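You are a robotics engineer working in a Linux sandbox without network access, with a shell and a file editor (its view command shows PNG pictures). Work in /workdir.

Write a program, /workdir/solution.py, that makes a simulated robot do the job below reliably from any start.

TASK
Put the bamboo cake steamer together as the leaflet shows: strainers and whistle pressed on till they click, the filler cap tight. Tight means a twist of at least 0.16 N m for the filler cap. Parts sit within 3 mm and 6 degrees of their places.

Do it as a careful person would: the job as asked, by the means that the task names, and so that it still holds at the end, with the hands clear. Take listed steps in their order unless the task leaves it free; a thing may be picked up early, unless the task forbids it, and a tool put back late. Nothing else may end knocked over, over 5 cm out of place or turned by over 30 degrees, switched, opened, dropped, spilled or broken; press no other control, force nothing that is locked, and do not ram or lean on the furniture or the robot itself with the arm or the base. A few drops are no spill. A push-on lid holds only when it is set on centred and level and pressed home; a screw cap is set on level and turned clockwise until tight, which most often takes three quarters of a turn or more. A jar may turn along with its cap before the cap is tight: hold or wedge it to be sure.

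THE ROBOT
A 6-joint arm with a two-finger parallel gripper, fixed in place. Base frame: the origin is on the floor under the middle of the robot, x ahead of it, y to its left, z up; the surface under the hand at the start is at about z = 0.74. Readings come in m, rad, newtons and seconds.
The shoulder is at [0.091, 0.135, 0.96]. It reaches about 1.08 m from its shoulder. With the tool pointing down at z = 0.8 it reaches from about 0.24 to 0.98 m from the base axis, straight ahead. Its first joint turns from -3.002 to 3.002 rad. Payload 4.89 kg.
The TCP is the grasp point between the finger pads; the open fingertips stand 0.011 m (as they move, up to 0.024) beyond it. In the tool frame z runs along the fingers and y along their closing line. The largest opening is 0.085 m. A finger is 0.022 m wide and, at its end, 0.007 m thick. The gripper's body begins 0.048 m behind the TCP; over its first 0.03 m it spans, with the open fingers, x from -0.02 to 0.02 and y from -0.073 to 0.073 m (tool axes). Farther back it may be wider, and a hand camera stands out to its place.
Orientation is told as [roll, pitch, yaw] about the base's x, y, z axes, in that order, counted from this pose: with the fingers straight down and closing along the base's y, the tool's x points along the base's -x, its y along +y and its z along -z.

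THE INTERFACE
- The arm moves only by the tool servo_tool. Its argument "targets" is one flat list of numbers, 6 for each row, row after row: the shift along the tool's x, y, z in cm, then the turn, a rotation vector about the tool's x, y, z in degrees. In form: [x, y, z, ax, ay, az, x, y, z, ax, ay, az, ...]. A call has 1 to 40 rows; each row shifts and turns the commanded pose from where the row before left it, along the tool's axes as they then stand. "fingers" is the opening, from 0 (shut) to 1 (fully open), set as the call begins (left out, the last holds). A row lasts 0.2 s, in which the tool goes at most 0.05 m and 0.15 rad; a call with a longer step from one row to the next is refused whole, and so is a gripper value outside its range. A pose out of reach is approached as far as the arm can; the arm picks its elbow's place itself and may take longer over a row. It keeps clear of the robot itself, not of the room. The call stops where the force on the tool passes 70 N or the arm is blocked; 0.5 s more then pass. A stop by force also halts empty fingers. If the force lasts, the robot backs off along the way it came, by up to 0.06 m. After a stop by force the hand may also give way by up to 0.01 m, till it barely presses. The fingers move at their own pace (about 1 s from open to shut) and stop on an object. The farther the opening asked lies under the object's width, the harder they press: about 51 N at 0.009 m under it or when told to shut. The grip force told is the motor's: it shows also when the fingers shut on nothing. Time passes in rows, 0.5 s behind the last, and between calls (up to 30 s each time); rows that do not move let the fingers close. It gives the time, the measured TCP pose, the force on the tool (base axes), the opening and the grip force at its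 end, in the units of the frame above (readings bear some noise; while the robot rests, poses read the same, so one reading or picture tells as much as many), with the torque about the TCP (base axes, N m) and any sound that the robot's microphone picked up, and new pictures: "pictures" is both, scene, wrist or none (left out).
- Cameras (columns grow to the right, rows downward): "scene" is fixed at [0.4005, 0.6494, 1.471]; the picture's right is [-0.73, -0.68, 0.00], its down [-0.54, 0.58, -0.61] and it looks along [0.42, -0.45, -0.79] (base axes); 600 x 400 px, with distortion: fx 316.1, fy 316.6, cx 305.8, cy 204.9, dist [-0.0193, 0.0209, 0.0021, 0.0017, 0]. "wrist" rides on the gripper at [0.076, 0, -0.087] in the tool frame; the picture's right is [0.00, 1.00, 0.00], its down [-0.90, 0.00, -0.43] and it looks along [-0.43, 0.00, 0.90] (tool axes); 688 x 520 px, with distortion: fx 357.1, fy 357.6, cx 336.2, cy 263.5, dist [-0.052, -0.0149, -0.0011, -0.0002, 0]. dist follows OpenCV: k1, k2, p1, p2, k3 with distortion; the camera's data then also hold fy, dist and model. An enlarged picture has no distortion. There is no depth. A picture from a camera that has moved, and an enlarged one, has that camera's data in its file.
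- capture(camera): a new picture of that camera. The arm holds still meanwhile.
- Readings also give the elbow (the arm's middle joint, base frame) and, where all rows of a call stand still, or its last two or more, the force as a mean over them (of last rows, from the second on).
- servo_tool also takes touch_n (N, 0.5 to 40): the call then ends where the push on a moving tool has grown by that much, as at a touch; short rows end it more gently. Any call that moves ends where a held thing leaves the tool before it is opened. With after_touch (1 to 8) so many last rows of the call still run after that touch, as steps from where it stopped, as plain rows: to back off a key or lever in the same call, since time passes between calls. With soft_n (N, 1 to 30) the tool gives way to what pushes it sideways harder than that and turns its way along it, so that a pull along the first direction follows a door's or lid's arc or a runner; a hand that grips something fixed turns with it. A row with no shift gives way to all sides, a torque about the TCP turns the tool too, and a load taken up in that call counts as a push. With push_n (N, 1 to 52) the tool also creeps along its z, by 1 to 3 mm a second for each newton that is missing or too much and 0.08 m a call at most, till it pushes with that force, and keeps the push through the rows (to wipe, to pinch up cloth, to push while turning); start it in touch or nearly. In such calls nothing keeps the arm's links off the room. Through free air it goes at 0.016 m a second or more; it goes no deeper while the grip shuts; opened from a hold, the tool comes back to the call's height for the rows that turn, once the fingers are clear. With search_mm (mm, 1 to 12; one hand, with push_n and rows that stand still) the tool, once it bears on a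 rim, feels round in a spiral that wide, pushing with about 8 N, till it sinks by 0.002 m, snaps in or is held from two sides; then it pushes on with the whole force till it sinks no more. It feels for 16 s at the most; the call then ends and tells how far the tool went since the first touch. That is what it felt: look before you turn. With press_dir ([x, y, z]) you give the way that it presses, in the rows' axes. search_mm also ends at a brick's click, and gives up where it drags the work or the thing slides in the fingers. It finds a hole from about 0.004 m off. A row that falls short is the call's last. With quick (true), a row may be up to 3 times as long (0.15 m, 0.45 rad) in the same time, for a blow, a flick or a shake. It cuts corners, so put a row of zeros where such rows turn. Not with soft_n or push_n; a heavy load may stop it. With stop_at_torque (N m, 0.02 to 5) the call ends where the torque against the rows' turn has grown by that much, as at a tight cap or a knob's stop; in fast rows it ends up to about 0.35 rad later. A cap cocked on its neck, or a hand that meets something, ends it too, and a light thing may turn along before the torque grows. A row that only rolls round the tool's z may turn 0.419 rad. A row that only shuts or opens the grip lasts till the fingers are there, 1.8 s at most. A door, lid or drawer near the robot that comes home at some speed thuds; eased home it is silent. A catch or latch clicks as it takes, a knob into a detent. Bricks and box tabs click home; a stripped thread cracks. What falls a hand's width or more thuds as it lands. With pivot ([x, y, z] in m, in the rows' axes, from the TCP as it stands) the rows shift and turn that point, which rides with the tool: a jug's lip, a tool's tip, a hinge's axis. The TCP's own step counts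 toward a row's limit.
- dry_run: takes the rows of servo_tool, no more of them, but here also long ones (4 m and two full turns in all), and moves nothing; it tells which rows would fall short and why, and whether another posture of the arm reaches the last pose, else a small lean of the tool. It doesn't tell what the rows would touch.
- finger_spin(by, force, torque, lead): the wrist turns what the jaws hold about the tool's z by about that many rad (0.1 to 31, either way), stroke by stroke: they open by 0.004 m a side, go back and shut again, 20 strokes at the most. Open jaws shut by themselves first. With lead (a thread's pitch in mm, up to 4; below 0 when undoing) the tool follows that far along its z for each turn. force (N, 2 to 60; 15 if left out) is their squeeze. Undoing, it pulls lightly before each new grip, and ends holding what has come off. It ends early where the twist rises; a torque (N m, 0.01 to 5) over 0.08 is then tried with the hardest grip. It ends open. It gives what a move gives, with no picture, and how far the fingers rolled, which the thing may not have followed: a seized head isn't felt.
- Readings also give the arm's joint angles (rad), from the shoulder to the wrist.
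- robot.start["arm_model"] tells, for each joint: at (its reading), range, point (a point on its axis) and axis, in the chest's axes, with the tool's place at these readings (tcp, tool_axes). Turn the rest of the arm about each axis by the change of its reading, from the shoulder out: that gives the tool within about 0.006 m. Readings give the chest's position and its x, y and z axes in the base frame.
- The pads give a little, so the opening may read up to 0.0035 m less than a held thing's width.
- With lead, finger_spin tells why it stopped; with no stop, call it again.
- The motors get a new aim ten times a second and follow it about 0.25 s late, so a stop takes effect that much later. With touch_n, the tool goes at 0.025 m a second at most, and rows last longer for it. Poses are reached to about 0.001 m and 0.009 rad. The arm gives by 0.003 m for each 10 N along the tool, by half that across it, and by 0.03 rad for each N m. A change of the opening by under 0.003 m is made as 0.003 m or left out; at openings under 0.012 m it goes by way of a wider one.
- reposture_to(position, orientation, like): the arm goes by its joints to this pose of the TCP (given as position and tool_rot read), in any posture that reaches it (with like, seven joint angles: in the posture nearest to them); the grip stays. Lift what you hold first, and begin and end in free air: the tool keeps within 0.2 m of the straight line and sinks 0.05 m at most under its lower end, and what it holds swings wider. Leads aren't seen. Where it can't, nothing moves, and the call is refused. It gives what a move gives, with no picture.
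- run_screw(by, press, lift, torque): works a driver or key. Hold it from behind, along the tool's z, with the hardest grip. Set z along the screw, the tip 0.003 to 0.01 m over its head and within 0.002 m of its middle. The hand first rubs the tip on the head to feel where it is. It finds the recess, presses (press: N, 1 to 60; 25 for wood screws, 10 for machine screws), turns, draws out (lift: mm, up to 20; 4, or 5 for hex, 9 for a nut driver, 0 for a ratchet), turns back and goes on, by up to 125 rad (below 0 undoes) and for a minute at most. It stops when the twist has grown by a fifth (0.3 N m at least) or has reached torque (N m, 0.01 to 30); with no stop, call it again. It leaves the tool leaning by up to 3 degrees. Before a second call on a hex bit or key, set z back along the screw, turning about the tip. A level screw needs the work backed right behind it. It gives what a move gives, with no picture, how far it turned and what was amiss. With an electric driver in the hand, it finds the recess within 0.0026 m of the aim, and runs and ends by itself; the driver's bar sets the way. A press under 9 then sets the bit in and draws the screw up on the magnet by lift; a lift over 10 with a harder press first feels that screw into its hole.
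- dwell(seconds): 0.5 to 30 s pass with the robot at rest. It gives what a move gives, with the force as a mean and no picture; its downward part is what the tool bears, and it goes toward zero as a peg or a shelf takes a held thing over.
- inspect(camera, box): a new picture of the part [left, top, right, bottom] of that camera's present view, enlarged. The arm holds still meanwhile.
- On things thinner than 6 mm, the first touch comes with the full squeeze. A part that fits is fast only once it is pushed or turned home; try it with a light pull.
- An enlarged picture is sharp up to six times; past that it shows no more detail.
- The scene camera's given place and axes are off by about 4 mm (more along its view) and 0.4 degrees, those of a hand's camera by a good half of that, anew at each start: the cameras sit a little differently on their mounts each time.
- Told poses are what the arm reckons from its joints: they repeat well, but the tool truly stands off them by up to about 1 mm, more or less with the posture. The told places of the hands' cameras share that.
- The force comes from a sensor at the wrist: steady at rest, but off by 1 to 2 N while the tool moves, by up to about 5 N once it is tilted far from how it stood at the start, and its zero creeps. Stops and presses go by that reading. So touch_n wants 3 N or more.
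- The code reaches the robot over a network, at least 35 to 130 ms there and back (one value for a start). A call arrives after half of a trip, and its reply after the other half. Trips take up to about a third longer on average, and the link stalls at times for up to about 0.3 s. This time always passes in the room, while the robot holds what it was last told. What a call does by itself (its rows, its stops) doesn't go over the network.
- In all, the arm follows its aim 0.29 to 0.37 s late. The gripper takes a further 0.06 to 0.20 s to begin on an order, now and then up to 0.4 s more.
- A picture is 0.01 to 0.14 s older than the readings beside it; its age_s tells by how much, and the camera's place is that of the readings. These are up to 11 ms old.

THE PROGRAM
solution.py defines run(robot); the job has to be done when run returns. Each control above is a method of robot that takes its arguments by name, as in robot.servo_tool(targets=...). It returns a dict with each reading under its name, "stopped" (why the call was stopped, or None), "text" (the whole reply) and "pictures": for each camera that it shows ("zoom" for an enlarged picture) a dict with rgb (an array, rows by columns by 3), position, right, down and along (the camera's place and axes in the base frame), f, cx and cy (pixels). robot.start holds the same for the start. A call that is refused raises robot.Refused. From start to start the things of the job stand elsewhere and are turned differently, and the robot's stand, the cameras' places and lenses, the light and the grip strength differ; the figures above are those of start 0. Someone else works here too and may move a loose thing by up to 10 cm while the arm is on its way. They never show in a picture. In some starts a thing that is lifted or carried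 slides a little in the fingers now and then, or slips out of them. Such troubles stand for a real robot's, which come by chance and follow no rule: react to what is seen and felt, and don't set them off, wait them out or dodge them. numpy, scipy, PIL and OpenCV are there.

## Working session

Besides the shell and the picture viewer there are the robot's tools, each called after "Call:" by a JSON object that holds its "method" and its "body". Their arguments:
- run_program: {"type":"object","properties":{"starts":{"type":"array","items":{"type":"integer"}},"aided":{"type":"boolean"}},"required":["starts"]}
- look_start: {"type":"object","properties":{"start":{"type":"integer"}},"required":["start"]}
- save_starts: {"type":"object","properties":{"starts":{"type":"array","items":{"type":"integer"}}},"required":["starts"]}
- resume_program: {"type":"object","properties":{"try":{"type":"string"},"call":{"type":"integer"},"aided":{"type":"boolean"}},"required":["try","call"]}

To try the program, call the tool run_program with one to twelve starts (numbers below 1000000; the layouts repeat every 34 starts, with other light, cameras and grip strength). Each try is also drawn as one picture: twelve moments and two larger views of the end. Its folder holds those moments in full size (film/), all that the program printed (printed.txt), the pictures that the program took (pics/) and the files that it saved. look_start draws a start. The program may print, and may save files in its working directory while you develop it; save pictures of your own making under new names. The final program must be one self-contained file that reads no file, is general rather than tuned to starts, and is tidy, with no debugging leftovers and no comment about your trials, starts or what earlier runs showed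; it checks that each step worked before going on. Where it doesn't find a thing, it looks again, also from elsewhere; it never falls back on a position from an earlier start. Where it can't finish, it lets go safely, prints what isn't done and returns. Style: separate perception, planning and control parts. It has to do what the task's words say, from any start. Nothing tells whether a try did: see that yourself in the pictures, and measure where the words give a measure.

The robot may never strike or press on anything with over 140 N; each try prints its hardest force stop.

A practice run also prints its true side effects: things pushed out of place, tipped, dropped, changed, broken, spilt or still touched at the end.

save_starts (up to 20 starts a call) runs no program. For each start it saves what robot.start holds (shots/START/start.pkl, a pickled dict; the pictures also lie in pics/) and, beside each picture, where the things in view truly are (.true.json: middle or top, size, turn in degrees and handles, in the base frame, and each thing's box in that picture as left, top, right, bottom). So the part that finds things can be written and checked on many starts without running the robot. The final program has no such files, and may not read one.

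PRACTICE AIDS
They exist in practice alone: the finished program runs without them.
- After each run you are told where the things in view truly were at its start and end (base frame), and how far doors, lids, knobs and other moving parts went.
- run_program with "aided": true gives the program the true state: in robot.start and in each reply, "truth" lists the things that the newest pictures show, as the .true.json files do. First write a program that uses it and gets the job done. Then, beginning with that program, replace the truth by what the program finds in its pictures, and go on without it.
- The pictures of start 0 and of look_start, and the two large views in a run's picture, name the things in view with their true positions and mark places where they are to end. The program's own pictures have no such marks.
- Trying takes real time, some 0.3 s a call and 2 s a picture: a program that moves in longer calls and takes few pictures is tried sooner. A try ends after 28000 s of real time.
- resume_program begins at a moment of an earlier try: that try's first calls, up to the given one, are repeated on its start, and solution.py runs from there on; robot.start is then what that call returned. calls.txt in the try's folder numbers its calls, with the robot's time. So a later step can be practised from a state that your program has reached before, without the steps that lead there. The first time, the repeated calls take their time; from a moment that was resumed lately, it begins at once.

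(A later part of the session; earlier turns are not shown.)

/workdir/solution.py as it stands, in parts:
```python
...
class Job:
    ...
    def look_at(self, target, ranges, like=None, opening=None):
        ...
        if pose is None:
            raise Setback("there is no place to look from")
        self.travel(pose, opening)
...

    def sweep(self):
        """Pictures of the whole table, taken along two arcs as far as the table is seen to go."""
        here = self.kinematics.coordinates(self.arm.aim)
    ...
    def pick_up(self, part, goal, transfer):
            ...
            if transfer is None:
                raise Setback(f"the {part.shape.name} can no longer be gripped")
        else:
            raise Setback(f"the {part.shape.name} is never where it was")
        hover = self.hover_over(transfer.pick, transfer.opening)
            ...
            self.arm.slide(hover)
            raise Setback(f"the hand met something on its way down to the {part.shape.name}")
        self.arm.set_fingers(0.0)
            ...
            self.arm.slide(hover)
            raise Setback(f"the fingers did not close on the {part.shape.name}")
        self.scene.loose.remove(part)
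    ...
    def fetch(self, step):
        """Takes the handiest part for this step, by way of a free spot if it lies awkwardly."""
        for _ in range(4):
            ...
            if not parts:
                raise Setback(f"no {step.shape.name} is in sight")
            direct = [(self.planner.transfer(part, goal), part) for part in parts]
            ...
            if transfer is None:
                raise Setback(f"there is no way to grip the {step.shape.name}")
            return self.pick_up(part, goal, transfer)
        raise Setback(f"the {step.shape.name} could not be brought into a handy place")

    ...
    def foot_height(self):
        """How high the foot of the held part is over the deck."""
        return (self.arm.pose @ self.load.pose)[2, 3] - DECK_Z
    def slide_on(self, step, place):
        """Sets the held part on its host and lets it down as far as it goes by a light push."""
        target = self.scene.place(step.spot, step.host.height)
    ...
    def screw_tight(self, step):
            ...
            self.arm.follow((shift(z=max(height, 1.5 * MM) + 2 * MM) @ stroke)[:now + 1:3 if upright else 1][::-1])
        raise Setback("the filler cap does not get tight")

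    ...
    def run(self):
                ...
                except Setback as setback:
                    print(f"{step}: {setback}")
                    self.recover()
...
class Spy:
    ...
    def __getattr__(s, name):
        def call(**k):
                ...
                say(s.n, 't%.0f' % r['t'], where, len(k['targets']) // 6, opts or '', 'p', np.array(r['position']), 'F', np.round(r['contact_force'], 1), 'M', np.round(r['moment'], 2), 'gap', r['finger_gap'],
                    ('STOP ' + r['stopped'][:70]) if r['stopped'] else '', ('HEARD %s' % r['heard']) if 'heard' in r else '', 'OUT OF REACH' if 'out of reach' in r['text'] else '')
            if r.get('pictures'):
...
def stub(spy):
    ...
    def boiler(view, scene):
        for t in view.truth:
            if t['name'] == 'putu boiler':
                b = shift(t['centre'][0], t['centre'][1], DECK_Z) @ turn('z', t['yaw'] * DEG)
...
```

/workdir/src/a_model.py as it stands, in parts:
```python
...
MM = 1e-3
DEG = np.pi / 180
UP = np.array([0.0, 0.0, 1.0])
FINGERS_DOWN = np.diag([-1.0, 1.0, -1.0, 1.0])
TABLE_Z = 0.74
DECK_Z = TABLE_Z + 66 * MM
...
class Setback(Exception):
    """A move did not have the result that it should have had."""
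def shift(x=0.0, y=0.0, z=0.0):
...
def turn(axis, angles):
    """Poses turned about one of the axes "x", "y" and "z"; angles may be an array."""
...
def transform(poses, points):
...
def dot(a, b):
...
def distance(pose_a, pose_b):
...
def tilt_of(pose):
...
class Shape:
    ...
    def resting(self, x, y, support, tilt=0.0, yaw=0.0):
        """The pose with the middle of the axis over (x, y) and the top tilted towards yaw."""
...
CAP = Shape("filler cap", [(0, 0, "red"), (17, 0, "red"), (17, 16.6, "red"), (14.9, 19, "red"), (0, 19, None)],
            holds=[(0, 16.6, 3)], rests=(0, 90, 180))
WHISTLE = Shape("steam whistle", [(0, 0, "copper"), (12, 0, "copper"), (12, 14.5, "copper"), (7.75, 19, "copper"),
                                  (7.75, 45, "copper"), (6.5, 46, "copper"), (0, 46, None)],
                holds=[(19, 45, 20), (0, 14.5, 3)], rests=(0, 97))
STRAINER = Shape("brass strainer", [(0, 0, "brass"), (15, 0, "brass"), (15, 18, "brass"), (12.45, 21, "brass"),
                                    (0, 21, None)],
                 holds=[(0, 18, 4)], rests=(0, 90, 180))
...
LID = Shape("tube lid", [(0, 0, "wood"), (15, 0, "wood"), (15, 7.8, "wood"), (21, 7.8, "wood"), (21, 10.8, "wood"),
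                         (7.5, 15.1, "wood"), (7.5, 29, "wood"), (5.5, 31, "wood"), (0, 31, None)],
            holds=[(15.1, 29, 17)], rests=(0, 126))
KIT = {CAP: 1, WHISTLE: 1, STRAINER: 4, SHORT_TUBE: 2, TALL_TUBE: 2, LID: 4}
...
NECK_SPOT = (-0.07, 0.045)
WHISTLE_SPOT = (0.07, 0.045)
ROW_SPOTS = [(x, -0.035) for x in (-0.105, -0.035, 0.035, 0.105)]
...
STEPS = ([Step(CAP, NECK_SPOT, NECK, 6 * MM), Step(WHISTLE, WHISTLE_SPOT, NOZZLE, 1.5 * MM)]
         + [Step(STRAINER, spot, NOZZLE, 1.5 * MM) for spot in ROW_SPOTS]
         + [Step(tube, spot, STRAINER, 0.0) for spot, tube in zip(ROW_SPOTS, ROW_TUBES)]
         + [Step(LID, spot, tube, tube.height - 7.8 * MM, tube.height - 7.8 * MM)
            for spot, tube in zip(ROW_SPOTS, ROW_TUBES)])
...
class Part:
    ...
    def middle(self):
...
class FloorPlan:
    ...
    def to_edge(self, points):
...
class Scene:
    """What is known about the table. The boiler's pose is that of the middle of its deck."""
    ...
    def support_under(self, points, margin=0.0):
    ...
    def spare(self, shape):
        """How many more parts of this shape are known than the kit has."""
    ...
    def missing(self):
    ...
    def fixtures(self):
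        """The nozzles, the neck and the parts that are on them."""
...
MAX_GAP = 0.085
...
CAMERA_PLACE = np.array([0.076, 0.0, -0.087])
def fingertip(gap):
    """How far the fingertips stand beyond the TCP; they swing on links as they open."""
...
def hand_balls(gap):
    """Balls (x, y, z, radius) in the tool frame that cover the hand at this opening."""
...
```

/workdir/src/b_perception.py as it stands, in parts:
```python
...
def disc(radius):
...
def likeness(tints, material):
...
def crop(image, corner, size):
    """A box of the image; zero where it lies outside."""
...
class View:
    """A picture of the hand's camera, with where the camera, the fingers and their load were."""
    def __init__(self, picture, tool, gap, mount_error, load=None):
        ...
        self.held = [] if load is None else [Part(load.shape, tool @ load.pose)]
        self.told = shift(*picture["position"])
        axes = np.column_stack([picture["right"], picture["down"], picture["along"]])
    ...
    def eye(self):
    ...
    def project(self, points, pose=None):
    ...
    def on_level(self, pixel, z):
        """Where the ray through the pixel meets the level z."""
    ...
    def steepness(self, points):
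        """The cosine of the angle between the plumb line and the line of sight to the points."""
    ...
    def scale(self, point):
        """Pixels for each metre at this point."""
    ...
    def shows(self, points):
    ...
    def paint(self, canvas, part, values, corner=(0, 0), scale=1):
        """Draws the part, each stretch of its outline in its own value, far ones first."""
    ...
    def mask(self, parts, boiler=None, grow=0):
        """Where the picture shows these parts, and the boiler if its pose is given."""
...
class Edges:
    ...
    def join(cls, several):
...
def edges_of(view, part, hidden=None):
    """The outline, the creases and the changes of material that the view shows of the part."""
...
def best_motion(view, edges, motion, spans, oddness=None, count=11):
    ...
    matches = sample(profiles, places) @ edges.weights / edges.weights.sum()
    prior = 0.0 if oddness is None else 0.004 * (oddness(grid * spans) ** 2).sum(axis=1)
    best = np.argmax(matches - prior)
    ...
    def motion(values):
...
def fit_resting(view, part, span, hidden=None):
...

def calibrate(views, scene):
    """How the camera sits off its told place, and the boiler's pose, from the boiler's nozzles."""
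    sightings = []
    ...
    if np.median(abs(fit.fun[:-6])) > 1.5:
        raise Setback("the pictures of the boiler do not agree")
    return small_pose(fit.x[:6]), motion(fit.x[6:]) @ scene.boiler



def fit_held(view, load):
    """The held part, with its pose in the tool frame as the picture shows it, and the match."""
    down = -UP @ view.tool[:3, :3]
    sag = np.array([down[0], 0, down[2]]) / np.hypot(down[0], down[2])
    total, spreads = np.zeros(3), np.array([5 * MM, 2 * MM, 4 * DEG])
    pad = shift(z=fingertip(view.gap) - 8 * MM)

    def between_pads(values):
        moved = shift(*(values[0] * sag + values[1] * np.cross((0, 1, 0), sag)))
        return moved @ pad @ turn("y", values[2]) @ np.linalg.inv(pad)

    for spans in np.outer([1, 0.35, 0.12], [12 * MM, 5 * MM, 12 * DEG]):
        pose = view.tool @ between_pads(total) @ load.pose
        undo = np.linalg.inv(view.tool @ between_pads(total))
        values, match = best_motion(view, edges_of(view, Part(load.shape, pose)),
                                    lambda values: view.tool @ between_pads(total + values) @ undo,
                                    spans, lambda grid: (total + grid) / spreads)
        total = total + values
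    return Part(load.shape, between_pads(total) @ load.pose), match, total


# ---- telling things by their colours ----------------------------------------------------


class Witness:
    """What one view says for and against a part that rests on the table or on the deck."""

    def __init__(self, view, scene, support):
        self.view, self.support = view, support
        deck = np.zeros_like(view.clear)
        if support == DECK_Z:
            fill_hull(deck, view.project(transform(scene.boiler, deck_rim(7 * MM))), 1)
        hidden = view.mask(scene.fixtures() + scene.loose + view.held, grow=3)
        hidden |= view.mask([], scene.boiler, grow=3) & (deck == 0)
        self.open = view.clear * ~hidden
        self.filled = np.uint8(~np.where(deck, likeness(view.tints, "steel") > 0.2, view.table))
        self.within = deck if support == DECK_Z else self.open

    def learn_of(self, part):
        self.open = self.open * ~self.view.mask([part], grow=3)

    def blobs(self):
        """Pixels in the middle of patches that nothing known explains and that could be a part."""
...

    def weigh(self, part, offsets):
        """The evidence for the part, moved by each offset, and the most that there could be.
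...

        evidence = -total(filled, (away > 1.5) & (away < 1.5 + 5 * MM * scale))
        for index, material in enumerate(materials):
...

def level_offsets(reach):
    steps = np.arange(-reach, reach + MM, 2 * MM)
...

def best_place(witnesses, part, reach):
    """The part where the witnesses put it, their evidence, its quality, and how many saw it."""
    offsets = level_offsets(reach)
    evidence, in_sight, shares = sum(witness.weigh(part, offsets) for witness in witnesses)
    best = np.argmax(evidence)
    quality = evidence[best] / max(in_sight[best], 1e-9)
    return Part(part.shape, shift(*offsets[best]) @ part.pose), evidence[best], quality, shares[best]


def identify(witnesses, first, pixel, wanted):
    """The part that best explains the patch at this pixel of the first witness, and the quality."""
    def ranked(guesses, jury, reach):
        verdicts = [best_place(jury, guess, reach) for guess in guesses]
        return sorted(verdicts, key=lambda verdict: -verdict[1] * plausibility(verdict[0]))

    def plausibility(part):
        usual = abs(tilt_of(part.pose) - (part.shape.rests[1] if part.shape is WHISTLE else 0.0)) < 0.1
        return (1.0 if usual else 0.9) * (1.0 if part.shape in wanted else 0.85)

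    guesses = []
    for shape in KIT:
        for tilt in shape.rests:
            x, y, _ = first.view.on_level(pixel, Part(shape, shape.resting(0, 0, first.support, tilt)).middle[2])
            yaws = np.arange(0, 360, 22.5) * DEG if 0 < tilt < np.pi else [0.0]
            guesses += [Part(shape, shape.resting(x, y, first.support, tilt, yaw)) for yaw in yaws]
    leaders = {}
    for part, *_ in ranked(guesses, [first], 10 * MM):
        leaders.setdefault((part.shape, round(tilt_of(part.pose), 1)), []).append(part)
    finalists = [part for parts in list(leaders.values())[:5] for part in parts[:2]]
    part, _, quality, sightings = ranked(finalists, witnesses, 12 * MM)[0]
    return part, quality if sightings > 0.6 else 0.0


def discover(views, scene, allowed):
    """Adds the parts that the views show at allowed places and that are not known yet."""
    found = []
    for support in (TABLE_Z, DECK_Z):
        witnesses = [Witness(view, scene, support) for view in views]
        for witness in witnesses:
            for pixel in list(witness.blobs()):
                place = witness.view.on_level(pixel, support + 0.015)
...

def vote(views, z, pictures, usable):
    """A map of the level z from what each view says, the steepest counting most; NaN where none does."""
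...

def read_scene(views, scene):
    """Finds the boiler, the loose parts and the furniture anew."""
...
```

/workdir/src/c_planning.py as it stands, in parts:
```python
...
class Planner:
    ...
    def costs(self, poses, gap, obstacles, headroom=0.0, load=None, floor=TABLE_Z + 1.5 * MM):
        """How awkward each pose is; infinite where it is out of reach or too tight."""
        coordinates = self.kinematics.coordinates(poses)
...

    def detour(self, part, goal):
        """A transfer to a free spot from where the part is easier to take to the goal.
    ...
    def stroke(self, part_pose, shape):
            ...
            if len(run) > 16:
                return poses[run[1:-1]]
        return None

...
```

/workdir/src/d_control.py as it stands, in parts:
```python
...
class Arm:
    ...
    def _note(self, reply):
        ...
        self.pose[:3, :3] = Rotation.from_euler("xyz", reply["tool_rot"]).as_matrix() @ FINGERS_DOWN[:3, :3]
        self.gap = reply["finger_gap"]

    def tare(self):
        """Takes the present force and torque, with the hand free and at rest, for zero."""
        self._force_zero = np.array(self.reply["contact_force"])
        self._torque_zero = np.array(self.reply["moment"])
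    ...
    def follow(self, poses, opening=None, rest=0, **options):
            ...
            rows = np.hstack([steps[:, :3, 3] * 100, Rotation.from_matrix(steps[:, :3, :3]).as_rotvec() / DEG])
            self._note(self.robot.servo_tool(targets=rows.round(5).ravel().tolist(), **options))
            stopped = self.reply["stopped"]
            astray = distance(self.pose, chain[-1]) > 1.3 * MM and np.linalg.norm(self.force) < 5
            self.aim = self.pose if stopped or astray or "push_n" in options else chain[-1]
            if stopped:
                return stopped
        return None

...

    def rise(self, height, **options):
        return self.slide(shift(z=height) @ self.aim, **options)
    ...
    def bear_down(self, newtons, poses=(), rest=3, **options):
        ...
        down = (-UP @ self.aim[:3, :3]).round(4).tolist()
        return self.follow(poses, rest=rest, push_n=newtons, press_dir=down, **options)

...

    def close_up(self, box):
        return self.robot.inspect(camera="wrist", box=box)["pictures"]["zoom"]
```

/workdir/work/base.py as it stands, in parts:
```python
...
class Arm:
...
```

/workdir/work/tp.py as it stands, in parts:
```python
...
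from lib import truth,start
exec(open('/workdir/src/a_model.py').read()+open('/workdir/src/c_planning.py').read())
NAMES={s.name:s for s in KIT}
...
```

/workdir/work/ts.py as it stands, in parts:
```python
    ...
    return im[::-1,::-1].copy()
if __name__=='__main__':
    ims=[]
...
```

```bash
cd /workdir && python3 - <<'E'
p='src/b_perception.py'; s=open(p).read()
# in-hand fit
a=s.index('def fit_held'); b=s.index('# ---- telling things')
s=s[:a]+'''def fit_held(view, load):
    """The held part with its pose in the tool frame; it may have sagged or swung between the pads."""
    down = (-UP @ view.tool[:3, :3]) * (1, 0, 1)
    down /= np.linalg.norm(down)
    pad = shift(z=fingertip(view.gap) - 8 * MM)
    slide, spreads = np.zeros(3), np.array([5 * MM, 1 * MM, 4 * DEG])

    def slid(values):
        moved = shift(*(values[0] * down + values[1] * np.cross((0, 1, 0), down)))
        return moved @ pad @ turn("y", values[2]) @ np.linalg.inv(pad)

    def search(spans):
        undo = np.linalg.inv(view.tool @ slid(slide))
        edges = edges_of(view, Part(load.shape, view.tool @ slid(slide) @ load.pose))
        return best_motion(view, edges, lambda values: view.tool @ slid(slide + values) @ undo,
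                           spans, lambda grid: (slide + grid) / spreads)

    _, unmoved = search([1.2 * MM, 0.6 * MM, 1 * DEG])
    for spans in np.outer([1, 0.35, 0.12], [12 * MM, 5 * MM, 15 * DEG]):
        values, match = search(spans)
        slide = slide + values
    fit_held.info = unmoved, match, slide
    return Part(load.shape, slid(slide) @ load.pose) if match > unmoved + 0.08 else load


def in_place(view, scene, step):
    """Whether the view shows the step's part within 3 mm of its place; None if that is out of sight."""
    part = Part(step.shape, scene.place(step.spot, step.home))
    others = [other for other in scene.fixtures() + scene.loose + view.held
              if np.linalg.norm(other.pose[:2, 3] - part.pose[:2, 3]) > 0.01]
    hidden, outline = view.mask(others, grow=2) | (view.clear == 0), view.mask([part])
    if not view.shows(part.middle)[0] or hidden[outline].mean() > 0.4:
        return None
    seen, match = fit_resting(view, part, 3 * MM, hidden)
    drawn = np.zeros_like(view.clear)
    view.paint(drawn, seen, 1 + np.arange(len(part.shape.materials)))
    colours = np.concatenate([likeness(view.tints[(drawn == 1 + index) & ~hidden], material)
                              for index, material in enumerate(part.shape.materials)])
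    in_place.info = match, colours.mean(), distance(seen.pose, part.pose)
    return match + colours.mean() > 0.85 and distance(seen.pose, part.pose) < 3 * MM


'''+s[b:]
s=s.replace('0.004 * (oddness','0.008 * (oddness')
a=s.index('def level_offsets'); b=s.index('def vote(')
s=s[:a]+'''def best_place(witnesses, part, reach):
    """The part where the witnesses put it, their evidence, its quality, and how many have it in sight.

    Each of several witnesses may be a few millimetres off.
    """
    steps = np.arange(-reach, reach + MM, 2 * MM)
    offsets = np.stack(np.meshgrid(steps, steps, [0.0]), axis=-1).reshape(-1, 3)
    exact, in_sight, shares = np.stack([witness.weigh(part, offsets) for witness in witnesses], axis=1)
    slack = disc(2 if len(witnesses) > 1 else 0)
    evidence = sum(cv2.dilate(scores.reshape(len(steps), -1), slack).ravel() for scores in exact)
    best = np.argmax(evidence + exact.sum(axis=0))
    quality = evidence[best] / max(in_sight[:, best].sum(), 1e-9)
    return Part(part.shape, shift(*offsets[best]) @ part.pose), evidence[best], quality, shares[:, best].sum()


def identify(witnesses, first, pixel, missing):
    """The part that explains the patch at this pixel of the first witness's view, or None."""
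    def ranked(guesses, jury, reach):
        verdicts = [best_place(jury, guess, reach) for guess in guesses]
        return sorted(verdicts, key=lambda verdict: -verdict[1] * plausibility(verdict[0]))

    def plausibility(part):
        usual = abs(tilt_of(part.pose) - (part.shape.rests[1] if part.shape is WHISTLE else 0.0)) < 0.1
        return (1.0 if usual else 0.9) * (1.0 if part.shape in missing else 0.85)

    guesses = []
    for shape in KIT:
        for tilt in shape.rests:
            x, y, _ = first.view.on_level(pixel, Part(shape, shape.resting(0, 0, first.support, tilt)).middle[2])
            yaws = np.arange(0, 360, 22.5) * DEG if 0 < tilt < np.pi else [0.0]
            guesses += [Part(shape, shape.resting(x, y, first.support, tilt, yaw)) for yaw in yaws]
    leaders = {}
    for part, *_ in ranked(guesses, [first], 10 * MM):
        leaders.setdefault((part.shape, round(tilt_of(part.pose), 1)), []).append(part)
    finalists = [part for parts in list(leaders.values())[:8] for part in parts[:2]]
    part, _, quality, sightings = ranked(finalists, witnesses, 12 * MM)[0]
    part.quality = quality
    return part if quality * plausibility(part) > 0.48 and sightings > 0.5 else None


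def discover(views, scene, allowed):
    """Adds the parts that the views show at allowed places and that are not known yet."""
    found = []
    for support in (TABLE_Z, DECK_Z):
        witnesses = [Witness(view, scene, support) for view in views]
        for witness in witnesses:
            for pixel in list(witness.blobs()):
                if allowed(witness.view.on_level(pixel, support + 0.015)) and witness.open[int(pixel[1]), int(pixel[0])]:
                    part = identify(witnesses, witness, pixel, scene.missing())
                    if part is not None and scene.support_under(part.middle) == support:
                        found.append(part)
                        scene.loose.append(part)
                        for other in witnesses:
                            other.learn_of(part)
    return found


def refresh(view, scene, centre, radius):
    """Brings the loose parts round the centre up to date. Returns those that the view shows."""
    def near(place):
        return np.linalg.norm(place[:2] - centre[:2]) < radius

    seen = []
    for old in sorted(scene.loose, key=lambda part: np.linalg.norm(part.middle - view.eye)):
        if near(old.middle):
            scene.loose.remove(old)
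            witness = Witness(view, scene, scene.support_under(old.middle))
            if witness.weigh(old, np.zeros((1, 3)))[2, 0] < 0.6:
                scene.loose.append(old)
            elif part := identify([witness], witness, view.project(old.middle), scene.missing()):
                scene.loose.append(part)
                seen.append(part)
    seen += discover([view], scene, lambda place: near(place) and scene.floor_plan.to_edge(place) > 0)
    for part in seen:
        others = [other for other in scene.loose + scene.fixtures() if other is not part]
        on_table = scene.support_under(part.middle) == TABLE_Z
        hidden = view.mask(others, scene.boiler if on_table else None, grow=2)
        part.pose, part.match = (lambda fit: (fit[0].pose, fit[1]))(fit_resting(view, part, 4 * MM, hidden))
        unseen = [other for other in scene.loose if other.shape is part.shape and other not in seen]
        if scene.spare(part.shape) > 0 and unseen:
            scene.loose.remove(min(unseen, key=lambda other: distance(other.pose, part.pose)))
    return seen


'''+s[b:]
s=s.replace('evidence = -total(filled, (away','evidence = -1.3 * total(filled, (away')
open(p,'w').write(s)

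p='src/d_control.py'; s=open(p).read()
s=s.replace('''            self._note(self.robot.servo_tool(targets=rows.round(5).ravel().tolist(), **options))
            stopped = self.reply["stopped"]
            astray = distance(self.pose, chain[-1]) > 1.3 * MM and np.linalg.norm(self.force) < 5
            self.aim = self.pose if stopped or astray or "push_n" in options else chain[-1]
''','''            try:
                self._note(self.robot.servo_tool(targets=rows.round(5).ravel().tolist(), **options))
            except self.robot.Refused as refusal:
                raise Setback(f"a move was refused: {refusal}") from None
            stopped = self.reply["stopped"]
            self.aim = self.pose if stopped or "push_n" in options else chain[-1]
''')
s=s.replace('''    def rise(self''','''    def settle(self, goal):
        """Lets the free hand come to rest, and makes up for what it then still lacks of the goal."""
        for _ in range(4):
            if distance(self.pose, goal) < 1.0 * MM:
                break
            before = self.pose
            self.follow([], rest=1)
            if distance(self.pose, before) < 0.2 * MM:
                self.aim = self.pose
                self.slide(goal, rest=1)
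        if distance(self.pose, goal) > 4 * MM:
            raise Setback("the hand did not arrive")
        self.tare()

    def rise(self''')
s=s[:s.index('\n    def close_up')]
open(p,'w').write(s)
E
cat > src/e_job.py <<'E'


# ======================================================================================
# The job
# ======================================================================================

TIGHT = 0.24             # N m; half as much again as the job asks for
TRIES = 7                # for each step


class Job:
    def __init__(self, robot):
        self.arm = Arm(robot)
        self.scene = Scene()
        self.kinematics = Kinematics(robot.start)
        self.planner = Planner(self.kinematics, self.scene)
        self.mount_error = np.eye(4)
        self.load = None     # the part in the hand, with its pose in the tool frame
        self.width = 0.0     # of that part between the pads
        self.sweeps = 0
        self.done = []

    # ---- moving and looking -------------------------------------------------------------

    def travel(self, goal, opening=None):
        route = self.planner.route(self.arm.aim, goal, max(self.arm.gap, opening or 0), self.load)
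        stopped = self.arm.follow(route, opening, rest=2)
        self.check_hold()
        if stopped:
            raise Setback(f"the hand was stopped on its way: {stopped}")
        self.arm.settle(goal)

    def lowest_point(self, pose, gap):
        balls = hand_balls(gap)
        return (transform(pose, balls[:, :3])[:, 2] - balls[:, 3]).min()

    def withdraw(self, clear_of):
        """Lifts the hand until all of it is over this height."""
        start = self.kinematics.coordinates(self.arm.aim)
        lift = clear_of + 8 * MM - self.lowest_point(self.arm.aim, self.arm.gap)
        if lift > 0:
            way = eased(start, start + [0, 0, lift, 0, 0, 0], lift / 0.012)
            self.arm.follow(self.kinematics.poses(self.kinematics.within_reach(way)))

    def look(self):
        return View(self.arm.picture(), self.arm.pose, self.arm.gap, self.mount_error, self.load)

    def look_at(self, target, ranges, like=None, opening=None):
        like = self.arm.aim if like is None else like
        pose = self.planner.viewpoint(target, ranges, like, opening or self.arm.gap, self.load)
        if pose is None:
            raise Setback("there is no place to look from")
        self.travel(pose, opening)
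        return self.look()

    def rolled(self, place, roll):
        """The hand upright over this place, with its last joint at the given angle."""
        coordinates = self.kinematics.coordinates(shift(*place) @ FINGERS_DOWN)
        coordinates[5] = roll * DEG
        return self.kinematics.poses(coordinates)

    def go_high(self):
        here = self.kinematics.coordinates(self.arm.aim)
        here[1:5] = min(here[1], 0.6), SURVEY_HEIGHT, 0.0, 0.0
        self.travel(self.kinematics.poses(here))

    def sweep(self):
        """Pictures of the whole table, taken along two arcs as far as the table is seen to go."""
        self.go_high()
        self.arm.set_fingers(MAX_GAP)
        views = [self.look()]
        self.sweeps += 1
        for pending in self.planner.survey_arcs(stagger=self.sweeps % 2 == 0):
            while True:
                outline = table_outline(views)
                ahead = [i for i, pose in enumerate(pending)
                         if cv2.pointPolygonTest(outline, transform(pose, CAMERA_PLACE[None])[0, :2], True) > -0.1]
                if not ahead:
                    break
                self.travel(pending.pop(min(ahead, key=lambda i: distance(pending[i], self.arm.aim))))
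                views.append(self.look())
        return views

    def survey(self):
        """Finds everything anew. The first time, the boiler also shows how the camera truly sits."""
        views = self.sweep()
        read_scene(views, self.scene)
        calibrated = not np.array_equal(self.mount_error, np.eye(4))
        if calibrated and not self.scene.missing():
            return
        deck = self.scene.boiler[:3, 3]
        close = [self.look_at(deck, (reach, 0.4), self.rolled(deck, roll)) for roll, reach in
                 ((160, 0.30), (80, 0.24), (0, 0.34), (0, 0.22), (-80, 0.24), (-160, 0.24))]
        if not calibrated:
            self.mount_error = calibrate(close, self.scene)
            for view in views + close:
                view.pose = view.told @ self.mount_error
        read_scene(views + close, self.scene)

    def review(self, spot):
        """Looks at a place on the boiler and notes which parts are truly on it."""
        stack = [step for step in STEPS if step.spot == spot]
        believed = [step for step in stack if step in self.scene.mounted]
        top = self.scene.place(spot, max([step.home + step.shape.height for step in believed], default=0.0))[:3, 3]
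        found = None
        for like in (self.arm.aim, self.rolled(top, 90), self.rolled(top, -90)):
            view = self.look_at(top, (0.2, 0.25, 0.3), like, opening=0.06)
            self.locate_boiler(view)
            for count in range(len(stack), 0, -1):
                if in_place(view, self.scene, stack[count - 1]):
                    found = max(found or [], stack[:count], key=len)
                    break
            if len(found or []) >= len(believed):
                break
        found = found or []
        self.scene.mounted = [step for step in self.scene.mounted if step not in stack] + found
        self.done = [step for step in self.done if step in self.scene.mounted]

    def locate_boiler(self, view):
        for span in (5 * MM, 18 * MM):
            boiler, match = fit_boiler(view, self.scene, span)
            if match > 0.3:
                self.scene.boiler = boiler
                return
        raise Setback("the boiler is not where it was")

    def find_again(self, part):
        """The part as it lies now, seen from where the hand is or else from farther off."""
        for ranges, radius in ((None, 0.13), ((0.24, 0.3, 0.36), 0.15), ((0.4, 0.34), 0.22)):
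            view = self.look_at(part.middle, ranges, opening=0.07) if ranges else self.look()
            seen = [other for other in refresh(view, self.scene, part.middle, radius) if other.shape is part.shape]
            unchanged = [other for other in seen if np.linalg.norm(other.middle - part.middle) < 0.02]
            if unchanged or (seen and self.scene.spare(part.shape) >= 0 and part not in self.scene.loose):
                return min(seen, key=lambda other: np.linalg.norm(other.middle - part.middle))
        raise Setback(f"the {part.shape.name} is not where it was")

    # ---- picking up and putting down ----------------------------------------------------

    def hover_over(self, transfer):
        """The pose straight above the grip at which the hand is clear of all loose parts."""
        lift = max(TRAVEL_FLOOR - self.lowest_point(transfer.pick, transfer.opening), 0.05)
        return shift(z=lift) @ transfer.pick

    def approach(self, part, goal, transfer):
        """Goes over the part and takes a last look. Returns the part and the transfer as they then are."""
        for _ in range(4):
            self.travel(self.hover_over(transfer), transfer.opening)
            before, part = part, self.find_again(part)
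            if distance(part.pose, before.pose) < 8 * MM and dot(part.pose[:3, 2], before.pose[:3, 2]) > 0.97:
                if transfer := self.planner.adjusted(transfer, part, before.pose):
                    return part, transfer
            transfer = self.planner.transfer(part, goal)
            if transfer is None:
                raise Setback(f"the {part.shape.name} can no longer be gripped")
        raise Setback(f"the {part.shape.name} is never where it was")

    def pick_up(self, part, goal, transfer):
        part, transfer = self.approach(part, goal, transfer)
        hover = self.hover_over(transfer)
        if distance(self.arm.aim, hover) < 0.015 and abs(self.arm.gap - transfer.opening) < 4 * MM \
                and np.allclose(self.arm.aim[:3, :3], hover[:3, :3], atol=0.3):
            self.arm.slide(hover, rest=1)
        else:
            self.travel(hover, transfer.opening)
        if self.arm.slide(transfer.pick, step=5 * MM, touch_n=5, rest=1):
            self.arm.slide(hover)
            raise Setback(f"the hand met something on its way down to the {part.shape.name}")
        held = np.linalg.inv(self.arm.pose) @ part.pose
        self.arm.set_fingers(0.0)
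        if abs(self.arm.gap - transfer.grip.width) > 3.5 * MM:
            self.arm.set_fingers(max(transfer.opening, self.arm.gap + 8 * MM))
            self.arm.slide(hover)
            raise Setback(f"the fingers did not close on the {part.shape.name}")
        self.scene.loose.remove(part)
        planned = np.linalg.inv(transfer.grip.pose)
        off = (Part(part.shape, held).middle - Part(part.shape, planned).middle) * (1, 0, 1)
        self.load, self.width = Part(part.shape, shift(*off) @ planned), transfer.grip.width
        self.arm.slide(hover, step=0.015)
        self.check_hold()
        return transfer

    def holding(self):
        return self.load is not None and abs(self.arm.gap - self.width) < 4 * MM

    def check_hold(self):
        if self.load is not None and not self.holding():
            name, self.load = self.load.shape.name, None
            raise Setback(f"the {name} has slipped out of the fingers")

    def let_go(self, clear_of):
        self.arm.ease_off()
        self.arm.set_fingers(self.width + 12 * MM)
        self.load = None
        self.withdraw(clear_of)

    def put_down(self, rest, place):
        self.travel(shift(z=TRAVEL_FLOOR - TABLE_Z) @ place)
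        self.arm.slide(shift(z=0.02) @ place)
        self.arm.slide(shift(z=-6 * MM) @ place, step=1.5 * MM, touch_n=3)
        self.check_hold()
        self.scene.loose.append(Part(self.load.shape, rest))
        self.let_go(TRAVEL_FLOOR)

    def fetch(self, step):
        """Takes the handiest part for this step, by way of a free spot if it lies awkwardly."""
        for _ in range(4):
            goal = self.scene.place(step.spot, step.home)
            parts = [part for part in self.scene.loose if part.shape is step.shape]
            parts = [part for part in parts if self.scene.support_under(part.middle) == DECK_Z] or parts
            if not parts:
                raise Setback(f"no {step.shape.name} is in sight")
            direct = [(self.planner.transfer(part, goal), part) for part in parts]
            transfer, part = min(direct, key=lambda option: option[0].cost if option[0] else np.inf)
            if transfer is None or transfer.cost > 5.5:
                first, rest, cost = self.planner.detour(part, goal)
                if first is not None and (transfer is None or cost < transfer.cost):
                    self.put_down(rest, self.pick_up(part, rest, first).place)
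                    continue
            if transfer is None:
                raise Setback(f"there is no way to grip the {step.shape.name}")
            return self.pick_up(part, goal, transfer)
        raise Setback(f"the {step.shape.name} could not be brought into a handy place")

    # ---- fitting ------------------------------------------------------------------------

    def foot_height(self):
        """How high the foot of the held part is over the deck."""
        return (self.arm.pose @ self.load.pose)[2, 3] - DECK_Z

    def slide_on(self, step, place):
        """Sets the held part on its host and lets it down as far as it goes by a light push."""
        for _ in range(3):
            view = self.look_at(self.scene.place(step.spot, step.host.height)[:3, 3], (0.18, 0.21, 0.25, 0.3), place)
            self.load = fit_held(view, self.load)
            view.held = [Part(step.shape, view.tool @ self.load.pose)]
            self.locate_boiler(view)
            place = self.planner.placing(self.scene.place(step.spot, step.home), self.load, self.width, place)
            over_rim = shift(z=step.host.height - step.home + 9 * MM) @ place
            self.travel(over_rim)
            self.arm.slide(shift(z=step.entered - step.home - 3 * MM) @ place, step=1.2 * MM, touch_n=4)
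            self.check_hold()
            if step.entered + 2.5 * MM < self.foot_height() < step.host.height - 2.5 * MM:
                self.arm.bear_down(10, rest=8)
            if self.foot_height() > step.entered + 2.5 * MM:
                self.arm.bear_down(9, search_mm=5)
            self.check_hold()
            if self.foot_height() < step.entered + 2.5 * MM:
                return
            self.arm.rise(0.02, step=4 * MM)
        raise Setback(f"the {step} does not slide on")

    def press_home(self, step):
        """Presses on the part's top with the shut fingertips: a lid lightly, the others till they click."""
        top = self.scene.place(step.spot, step.home + step.shape.height)
        press = self.planner.pressing(top)
        self.travel(shift(z=8 * MM) @ press, 0.0)
        touched = self.arm.slide(shift(z=-3 * MM) @ press, step=1.0 * MM, touch_n=4)
        clicked = False
        for newtons in () if not touched else (12,) if step.shape is LID else (14, 27, 40, 52):
            self.arm.bear_down(newtons)
            if clicked := self.arm.clicked:
                break
        proud = self.arm.pose[2, 3] - press[2, 3]
        self.withdraw(top[2, 3] + 0.01)
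        if not touched or (not clicked and abs(proud) > 2.5 * MM):
            raise Setback(f"the {step} is not down in its place")
        if not clicked and step.shape is not LID:
            raise Setback(f"the {step} did not click")

    def screw_tight(self, step):
        """Turns the cap clockwise, stroke by stroke, until it takes the twist."""
        axis = self.scene.place(step.spot)
        stroke = self.planner.stroke(axis, CAP)
        opening, height = 2 * CAP.radius + 16 * MM, step.entered
        upright = stroke[0, 2, 2] < -0.999
        self.travel(shift(z=0.035) @ stroke[0], opening)
        for _ in range(16):
            poses = shift(z=max(height, 1.5 * MM)) @ stroke
            self.arm.slide(poses[0], step=5 * MM, touch_n=6, rest=1)
            self.arm.tare()
            self.arm.set_fingers(0.0)
            if abs(self.arm.gap - 2 * CAP.radius) > 3.5 * MM:
                raise Setback("the fingers did not close on the filler cap")
            began = self.arm.pose[2, 3]
            stopped = self.arm.bear_down(5, poses[1:], rest=0, stop_at_torque=0.12)
            height -= began - self.arm.pose[2, 3]
            for _ in range(12 if stopped else 0):
                if self.arm.twist_about(axis[:3, 3]) >= TIGHT:
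                    self.width = 2 * CAP.radius
                    self.let_go(DECK_Z + CAP.height + 0.01)
                    return
                self.arm.follow([axis @ turn("z", -1.5 * DEG) @ np.linalg.inv(axis) @ self.arm.aim], rest=1)
            self.arm.ease_off()
            self.arm.set_fingers(opening)
            now = np.argmin(np.linalg.norm(stroke[:, :3, :3] - self.arm.aim[:3, :3], axis=(1, 2)))
            self.arm.follow((shift(z=max(height, 1.5 * MM) + 2 * MM) @ stroke)[:now + 1:3 if upright else 1][::-1])
        raise Setback("the filler cap does not get tight")

    def mount(self, step):
        if step not in self.scene.mounted:
            self.slide_on(step, self.fetch(step).place)
            if step.shape is CAP:
                self.arm.bear_down(6)
            self.scene.mounted.append(step)
            self.let_go(DECK_Z + step.entered + step.shape.height)
        if step.shape is CAP:
            self.screw_tight(step)
        elif step.host is not STRAINER:
            self.press_home(step)
        self.review(step.spot)
        if step not in self.scene.mounted:
            raise Setback(f"the {step} is not seen in its place")
        self.done.append(step)

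    # ---- the whole ----------------------------------------------------------------------

    def free_the_hand(self):
        """Sets down what is held, or else opens the fingers, and lifts the hand clear."""
        self.arm.ease_off()
        if self.holding():
            self.put_down(*self.planner.parking(self.load, self.width))
        elif self.arm.gap > 5 * MM:
            self.arm.set_fingers(self.arm.gap + 8 * MM)
        self.load = None
        self.withdraw(TRAVEL_FLOOR)

    def assemble(self):
        """Takes the steps in their order; after a setback it looks at everything again."""
        setbacks, uncertain = dict.fromkeys(STEPS, 0), True
        while True:
            step = next((step for step in STEPS if step not in self.done), STEPS[-1])
            try:
                if uncertain:
                    self.free_the_hand()
                    self.survey()
                    if setbacks[step]:
                        self.review(step.spot)
                    uncertain = False
                if step not in self.done:
                    self.mount(step)
                    continue
                for spot in [NECK_SPOT, WHISTLE_SPOT] + ROW_SPOTS:
                    self.review(spot)
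                if len(self.done) == len(STEPS):
                    return
                uncertain = True
            except Setback as setback:
                print(f"{step}: {setback}")
                setbacks[step] += 1
                uncertain = True
                if setbacks[step] >= TRIES:
                    return

    def run(self):
        self.assemble()
        try:
            self.free_the_hand()
            self.go_high()
        except Setback as setback:
            print(f"While clearing the hand: {setback}")
        undone = [str(step) for step in STEPS if step not in self.done]
        print("Not done: " + ", ".join(undone) if undone else "The steamer is put together.")


def run(robot):
    Job(robot).run()
E
python3 - <<'E'
p='/workdir/src/c_planning.py'; s=open(p).read()
s=s.replace('''    def detour(self''','''    def parking(self, load, width):
        """A resting pose on a free spot for the held part, and the tool's pose that goes with it."""
        shape, obstacles = load.shape, Obstacles(self.scene)
        for tilt in shape.rests:
            for spot in self.free_spots():
                for yaw in np.arange(0, 360 if tilt else 1, 45) * DEG:
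                    rest = shape.resting(*spot, tilt, yaw)
                    place, cost = self.best_pose(rest, np.linalg.inv(load.pose), width + 12 * MM, obstacles, 0.1)
                    if np.isfinite(cost):
                        return rest, place
        raise Setback(f"there is no place to set the {shape.name} down")

    def detour(self''')
s=s.replace('''                return poses[run[1:-1]]
        return None''','''                return poses[run[1:-1]]
        raise Setback(f"there is no room to turn the {shape.name}")''')
open(p,'w').write(s)
p='/workdir/src/b_perception.py'; s=open(p).read()
s=s.replace('return small_pose(fit.x[:6]), motion(fit.x[6:]) @ scene.boiler\n','return small_pose(fit.x[:6])\n').replace('''"""How the camera sits off its told place, and the boiler's pose, from the boiler's nozzles."""''','''"""How the camera sits off its told place, from how the views show the boiler's nozzles."""''')
open(p,'w').write(s)
E
cat > src/z_dev.py <<'E'


# ---------------------------------------------------------------- development only
import pickle, time, traceback, sys
np.set_printoptions(precision=4, suppress=True, linewidth=200)
NAMES = {s.name: s for s in KIT}
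LOG = open('log.txt', 'w')
def say(*a):
    print(*a, file=LOG, flush=True)
def mm(x): return np.round(np.array(x) * 1000, 1)

class Spy:
    def __init__(s, robot):
        s.robot = robot; s.start = robot.start; s.Refused = robot.Refused; s.n = 0; s.rec = []; s.truth = robot.start.get('truth'); s.job = None; s.known = {}
    def __getattr__(s, name):
        def call(**k):
            r = getattr(s.robot, name)(**k); s.n += 1
            f = sys._getframe(1); stack = []
            while f and f.f_code.co_name != 'run':
                stack.append(f.f_code.co_name); f = f.f_back
            where = '<'.join(x for x in stack if x not in ('follow', 'picture', 'look', 'wrapped', 'mount', 'assemble', '<listcomp>'))
            if name == 'servo_tool':
                opts = {a: (round(b, 3) if isinstance(b, float) else b) for a, b in k.items() if a not in ('targets', 'press_dir')}
                say(s.n, 't%.0f' % r['t'], where, len(k['targets']) // 6, opts or '', 'p', np.array(r['position']), 'F', np.round(r['contact_force'], 1), 'M', np.round(r['moment'], 2), 'gap', r['finger_gap'],
                    ('STOP ' + r['stopped'][:90]) if r['stopped'] else '', ('HEARD %s' % r['heard']) if 'heard' in r else '', 'OUT OF REACH' if 'out of reach' in r['text'] else '')
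            if r.get('pictures'):
                if r.get('truth') is not None: s.truth = r['truth']
                j = s.job
                s.rec.append(dict(n=s.n, where=where, truth=r.get('truth'), tool=j.arm.pose, gap=j.arm.gap, cams=list(r['pictures']), boiler=j.scene.boiler, mounted=[STEPS.index(m) for m in j.scene.mounted],
                                  load=None if j.load is None else (j.load.shape.name, j.load.pose), loose=[(p.shape.name, p.pose) for p in j.scene.loose], err=j.mount_error))
                say(s.n, 'PIC', len(s.rec) - 1, where)
            return r
        return call

def instrument(spy):
    G = globals()
    def wrap(name, after, owner=None):
        f = getattr(owner, name) if owner else G[name]
        def wrapped(*a, **k):
            r = f(*a, **k); after(r, *a); return r
        if owner: setattr(owner, name, wrapped)
        else: G[name] = wrapped
    def versus(p, truth=None):
        c = [t for t in (truth or spy.truth or []) if t['name'] in NAMES]
        text = '%s %s t%d q%.2f m%.2f' % (p.shape.name, np.round(p.middle[:2], 3), round(tilt_of(p.pose) / DEG), getattr(p, 'quality', 0), getattr(p, 'match', 0))
        if not c: return text
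        t = min(c, key=lambda t: np.linalg.norm(p.middle - t['centre'])); d = np.linalg.norm(p.middle - t['centre'])
        wrong = t['name'] != p.shape.name or d > 0.008 or abs(t['tilt'] - tilt_of(p.pose) / DEG) > 15
        return text + ' e%.1f' % (d * 1000) + (' WRONG(%s t%s)' % (t['name'], t['tilt']) if wrong else '')
    def scene_read(r, views, scene):
        truth = [t for rec in spy.rec[-len(views):] for t in rec['truth'] or []]
        say('   SCENE', len(views), 'missing', [s.name for s in scene.missing()], 'boiler', np.round(scene.boiler[:2, 3], 4), find_boiler.info, '|', '; '.join(versus(p, truth) for p in scene.loose))
    wrap('read_scene', scene_read)
    wrap('calibrate', lambda r, *a: say('   CALIB', mm(r[:3, 3]), np.round(Rotation.from_matrix(r[:3, :3]).as_rotvec() / DEG, 2)))
    wrap('refresh', lambda r, *a: say('   SEEN', '; '.join(versus(p) for p in r)))
    def held(r, view, load):
        u, m, s = G['fit_held'].info
        say('   HELD', versus(Part(r.shape, view.tool @ r.pose)), 'unmoved %.2f match %.2f' % (u, m), mm(s[:2]), round(s[2] / DEG, 1), 'SLID' if r is not load else '')
    wrap('fit_held', held)
    wrap('in_place', lambda r, v, sc, st: say('   INPLACE', st, r, '' if r is None else np.round(G['in_place'].info, 4)))
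    def boiler(r, job, view):
        for t in spy.truth or []:
            if t['name'] == 'putu boiler': say('   BOILER err', mm(job.scene.boiler[:2, 3] - t['centre'][:2]))
    wrap('locate_boiler', boiler, Job)
    def mounted(r, job, step):
        c = [t for t in spy.truth or [] if t['name'] == step.shape.name]
        goal = Part(step.shape, job.scene.place(step.spot, step.home)).middle
        t = min(c, key=lambda t: np.linalg.norm(goal - t['centre'])) if c else None
        say('===== DONE', step, *((mm(t['centre'] - goal), 'tilt', t['tilt']) if t else ()))
    wrap('mount', mounted, Job)
    def shout(*a):
        import builtins
        builtins.print(*a, **({} if len(a) < 2 else {})); say('!!!!!', *a)
    G['print'] = lambda *a, **k: (__import__('builtins').print(*a, **k) if k else shout(*a))

def survey_only(job):
    job.survey()
    for part in sorted(job.scene.loose, key=lambda p: p.middle[1]):
        try:
            step = next(s for s in STEPS if s.shape is part.shape); goal = job.scene.place(step.spot, step.home)
            part = min(job.scene.loose, key=lambda p: distance(p.pose, part.pose))
            tr = job.planner.transfer(part, goal) or job.planner.detour(part, goal)[0]
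            job.travel(job.hover_over(tr), tr.opening); job.find_again(part)
        except Setback as e: print(part.shape.name, e)

def run(robot):
    spy = Spy(robot); t0 = time.time()
    instrument(spy)
    job = spy.job = Job(spy)
    try:
        survey_only(job) if MODE == 'survey' else job.run()
    except Exception:
        print(traceback.format_exc()[-900:])
    finally:
        pickle.dump(spy.rec, open('rec.pkl', 'wb'))
        print('calls %d pics %d real %.0f cpu %.0f' % (spy.n, len(spy.rec), time.time() - t0, time.process_time()))
E
cat > build.sh <<'E'
#!/bin/bash
# build.sh final | dev | survey | ...
cd /workdir
cat src/a_model.py src/b_perception.py src/c_planning.py src/d_control.py src/e_job.py > solution.py
if [ "$1" != final ]; then echo "MODE = '$1'" >> solution.py; cat src/z_dev.py >> solution.py; fi
python3 -c "import solution" && wc -l solution.py; rm -f log.txt
E
./build.sh survey; cd work;  python3 ts.py 009_start11 010_start7 010_start8 010_start10 010_start32 | cut -c1-250
```

```text
1825 solution.py
009_start11 raw 10 7.6s n 14 err med 1.8 max 4.3 qmin 0.67 boiler 3.0mm 0.1deg BAD [('tube lid', [0.569, 0.223, 0.754], 126, 'q0.67', 'near', 'tube lid', '1mm 126deg')] MISS [('tube lid', [0.57, 0.222, 0.755])] 0.87 [[0.53, 0.58, 0.51], [0.02, 0.02, 
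009_start11 cal 16 12.8s n 14 err med 1.0 max 4.0 qmin 0.55 boiler 0.7mm 0.3deg BAD [('tube lid', [0.573, 0.224, 0.754], 126, 'q0.55', 'near', 'tube lid', '3mm 126deg')] MISS [('tube lid', [0.57, 0.222, 0.755])] 0.89 [[0.61, 0.54, 0.61], [0.02, 0.02,
010_start7 raw 8 11.8s n 14 err med 2.3 max 4.1 qmin 0.74 boiler 1.2mm 0.3deg 0.97 [[0.53, 0.51, 0.46], [0.02, 0.02, 0.03]]
010_start7 cal 14 21.4s n 14 err med 1.2 max 3.0 qmin 0.73 boiler 2.7mm 0.3deg 0.96 [[0.53, 0.53, 0.53], [0.02, 0.02, 0.02]]
010_start8 raw 8 12.4s n 14 err med 1.3 max 2.8 qmin 0.57 boiler 3.8mm -0.1deg 0.89 [[0.47, 0.49, 0.45], [0.03, 0.04, 0.05]]
010_start8 cal 14 18.4s n 14 err med 1.1 max 2.2 qmin 0.63 boiler 1.7mm -0.3deg 0.93 [[0.39, 0.47, 0.45], [0.02, 0.03, 0.03]]
010_start10 raw 8 10.0s n 14 err med 2.3 max 4.2 qmin 0.53 boiler 3.4mm -0.2deg 0.86 [[0.45, 0.48, 0.45], [0.03, 0.03, 0.04]]
010_start10 cal 14 14.1s n 14 err med 1.0 max 1.7 qmin 0.57 boiler 0.7mm -0.2deg 0.91 [[0.45, 0.53, 0.51], [0.03, 0.04, 0.03]]
010_start32 raw 8 10.7s n 14 err med 1.3 max 2.5 qmin 0.63 boiler 3.7mm -0.2deg 0.93 [[0.5, 0.47, 0.55], [0.02, 0.03, 0.03]]
010_start32 cal 14 16.6s n 14 err med 1.6 max 2.3 qmin 0.60 boiler 0.7mm -0.2deg 0.96 [[0.5, 0.5, 0.54], [0.02, 0.02, 0.02]]
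```

```bash
cd /workdir/work && cat > t4.py <<'E'
from ts import *
def crops(R,I,xy,K=3,N=60):
    ims=[]; sc=Scene(R.boiler(I[0]))
    for i in I:
        P=[p for p in R.parts(i) if np.linalg.norm(p.middle[:2]-xy)<0.01]
        if not P: continue
        p=P[0]; v=R.view(i); w=Witness(v,sc,TABLE_Z)
        q,e,quality,share=best_place([w],p,4*MM)
        if share<0.1: continue
        c=np.int32(v.project(q.middle))-N//2
        a=np.uint8(np.clip(crop(v.rgb,c,(N,N))[:,:,::-1],0,255)); f=crop(w.filled*w.open,c,(N,N))
        a=cv2.resize(a,None,fx=K,fy=K,interpolation=cv2.INTER_CUBIC); f=cv2.resize(f,None,fx=K,fy=K,interpolation=cv2.INTER_NEAREST)
        dr=np.zeros((N*K,N*K),np.uint8); v.paint(dr,q,np.ones(9),c,K)
        for m,col in ((f,(255,0,255)),(dr,(0,255,255))): cv2.drawContours(a,cv2.findContours(m,cv2.RETR_LIST,cv2.CHAIN_APPROX_NONE)[0],-1,col,1)
        cv2.putText(a,'%d %.2f %.1f'%(i,quality,share),(2,14),0,0.5,(0,0,0),1); ims.append(a)
    return ims
if __name__=='__main__':
    ims=[]; A=sys.argv[1:]
    for d,x,y in zip(A[::3],A[1::3],A[2::3]):
        R=Run(d); ims+=crops(R,first_sweep(R),np.array([float(x),float(y)]))
    sheet(ims,min(10,len(ims)))
E
python3 t4.py 009_start11 0.57 0.222 010_start32 0.433 0.532
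```

```text
(no output)
```

View /workdir/work/a.png

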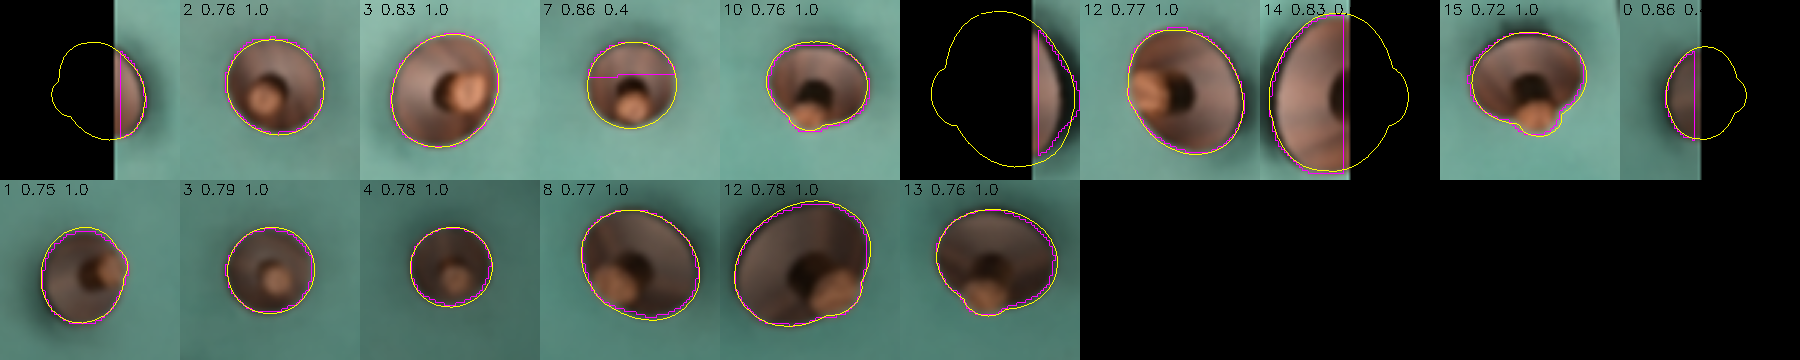

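```bash
cd /workdir && python3 - <<'E'
p='src/b_perception.py'; s=open(p).read()
a=s.index('    def blobs(self):'); b=s.index('    def weigh(self')
s=s[:a]+'''    def patches(self):
        """The middle of each patch that could be a part not known yet, and how much it is cut off."""
        unknown = cv2.morphologyEx(self.filled * self.open * self.within, cv2.MORPH_OPEN, disc(2))
        count, labels, stats, middles = cv2.connectedComponentsWithStats(unknown)
        areas = stats[:, cv2.CC_STAT_AREA]
        cuts = np.bincount(labels[cv2.erode(self.open, disc(2)) == 0], minlength=count) / areas
        for label in range(1, count):
            place = self.view.on_level(middles[label], self.support)
            size = np.sqrt(areas[label]) / self.view.scale(place)
            if 14 * MM < size < 110 * MM and self.view.steepness(place) > 0.6:
                yield middles[label], cuts[label]
                if size > 50 * MM:
                    pixels = np.float32(np.argwhere(labels == label)[:, ::-1])
                    mean, axes = cv2.PCACompute(pixels, None)
                    along = (pixels - mean) @ axes[0]
                    yield from ((pixels[half].mean(axis=0), 1.0) for half in (along < 0, along >= 0))

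'''+s[b:]
a=s.index('        for witness in witnesses:\n            for pixel in list'); b=s.index('    return found\n\n\ndef refresh')
s=s[:a]+'''        patches = [(witness, pixel, cut) for witness in witnesses for pixel, cut in witness.patches()]
        for witness, pixel, _ in sorted(patches, key=lambda patch: patch[2]):
            if allowed(witness.view.on_level(pixel, support + 0.015)) and witness.open[int(pixel[1]), int(pixel[0])]:
                part = identify(witnesses, witness, pixel, scene.missing())
                if part is not None and scene.support_under(part.middle) == support:
                    found.append(part)
                    scene.loose.append(part)
                    for other in witnesses:
                        other.learn_of(part)
'''+s[b:]
open(p,'w').write(s)
E
./build.sh survey; cd work;  python3 ts.py 009_start11 010_start32 | cut -c1-150
```

```text
1827 solution.py
009_start11 raw 10 8.3s n 14 err med 1.8 max 3.6 qmin 0.69 boiler 3.0mm 0.1deg 0.87 [[0.53, 0.58, 0.51], [0.02, 0.02, 0.03]]
009_start11 cal 16 12.9s n 14 err med 0.9 max 2.3 qmin 0.55 boiler 0.7mm 0.3deg 0.89 [[0.61, 0.54, 0.61], [0.02, 0.02, 0.02]]
010_start32 raw 8 9.9s n 14 err med 1.4 max 3.1 qmin 0.63 boiler 3.7mm -0.2deg 0.93 [[0.5, 0.47, 0.55], [0.02, 0.03, 0.03]]
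010_start32 cal 14 16.4s n 14 err med 1.2 max 2.3 qmin 0.61 boiler 0.7mm -0.2deg 0.96 [[0.5, 0.5, 0.54], [0.02, 0.02, 0.02]]
```

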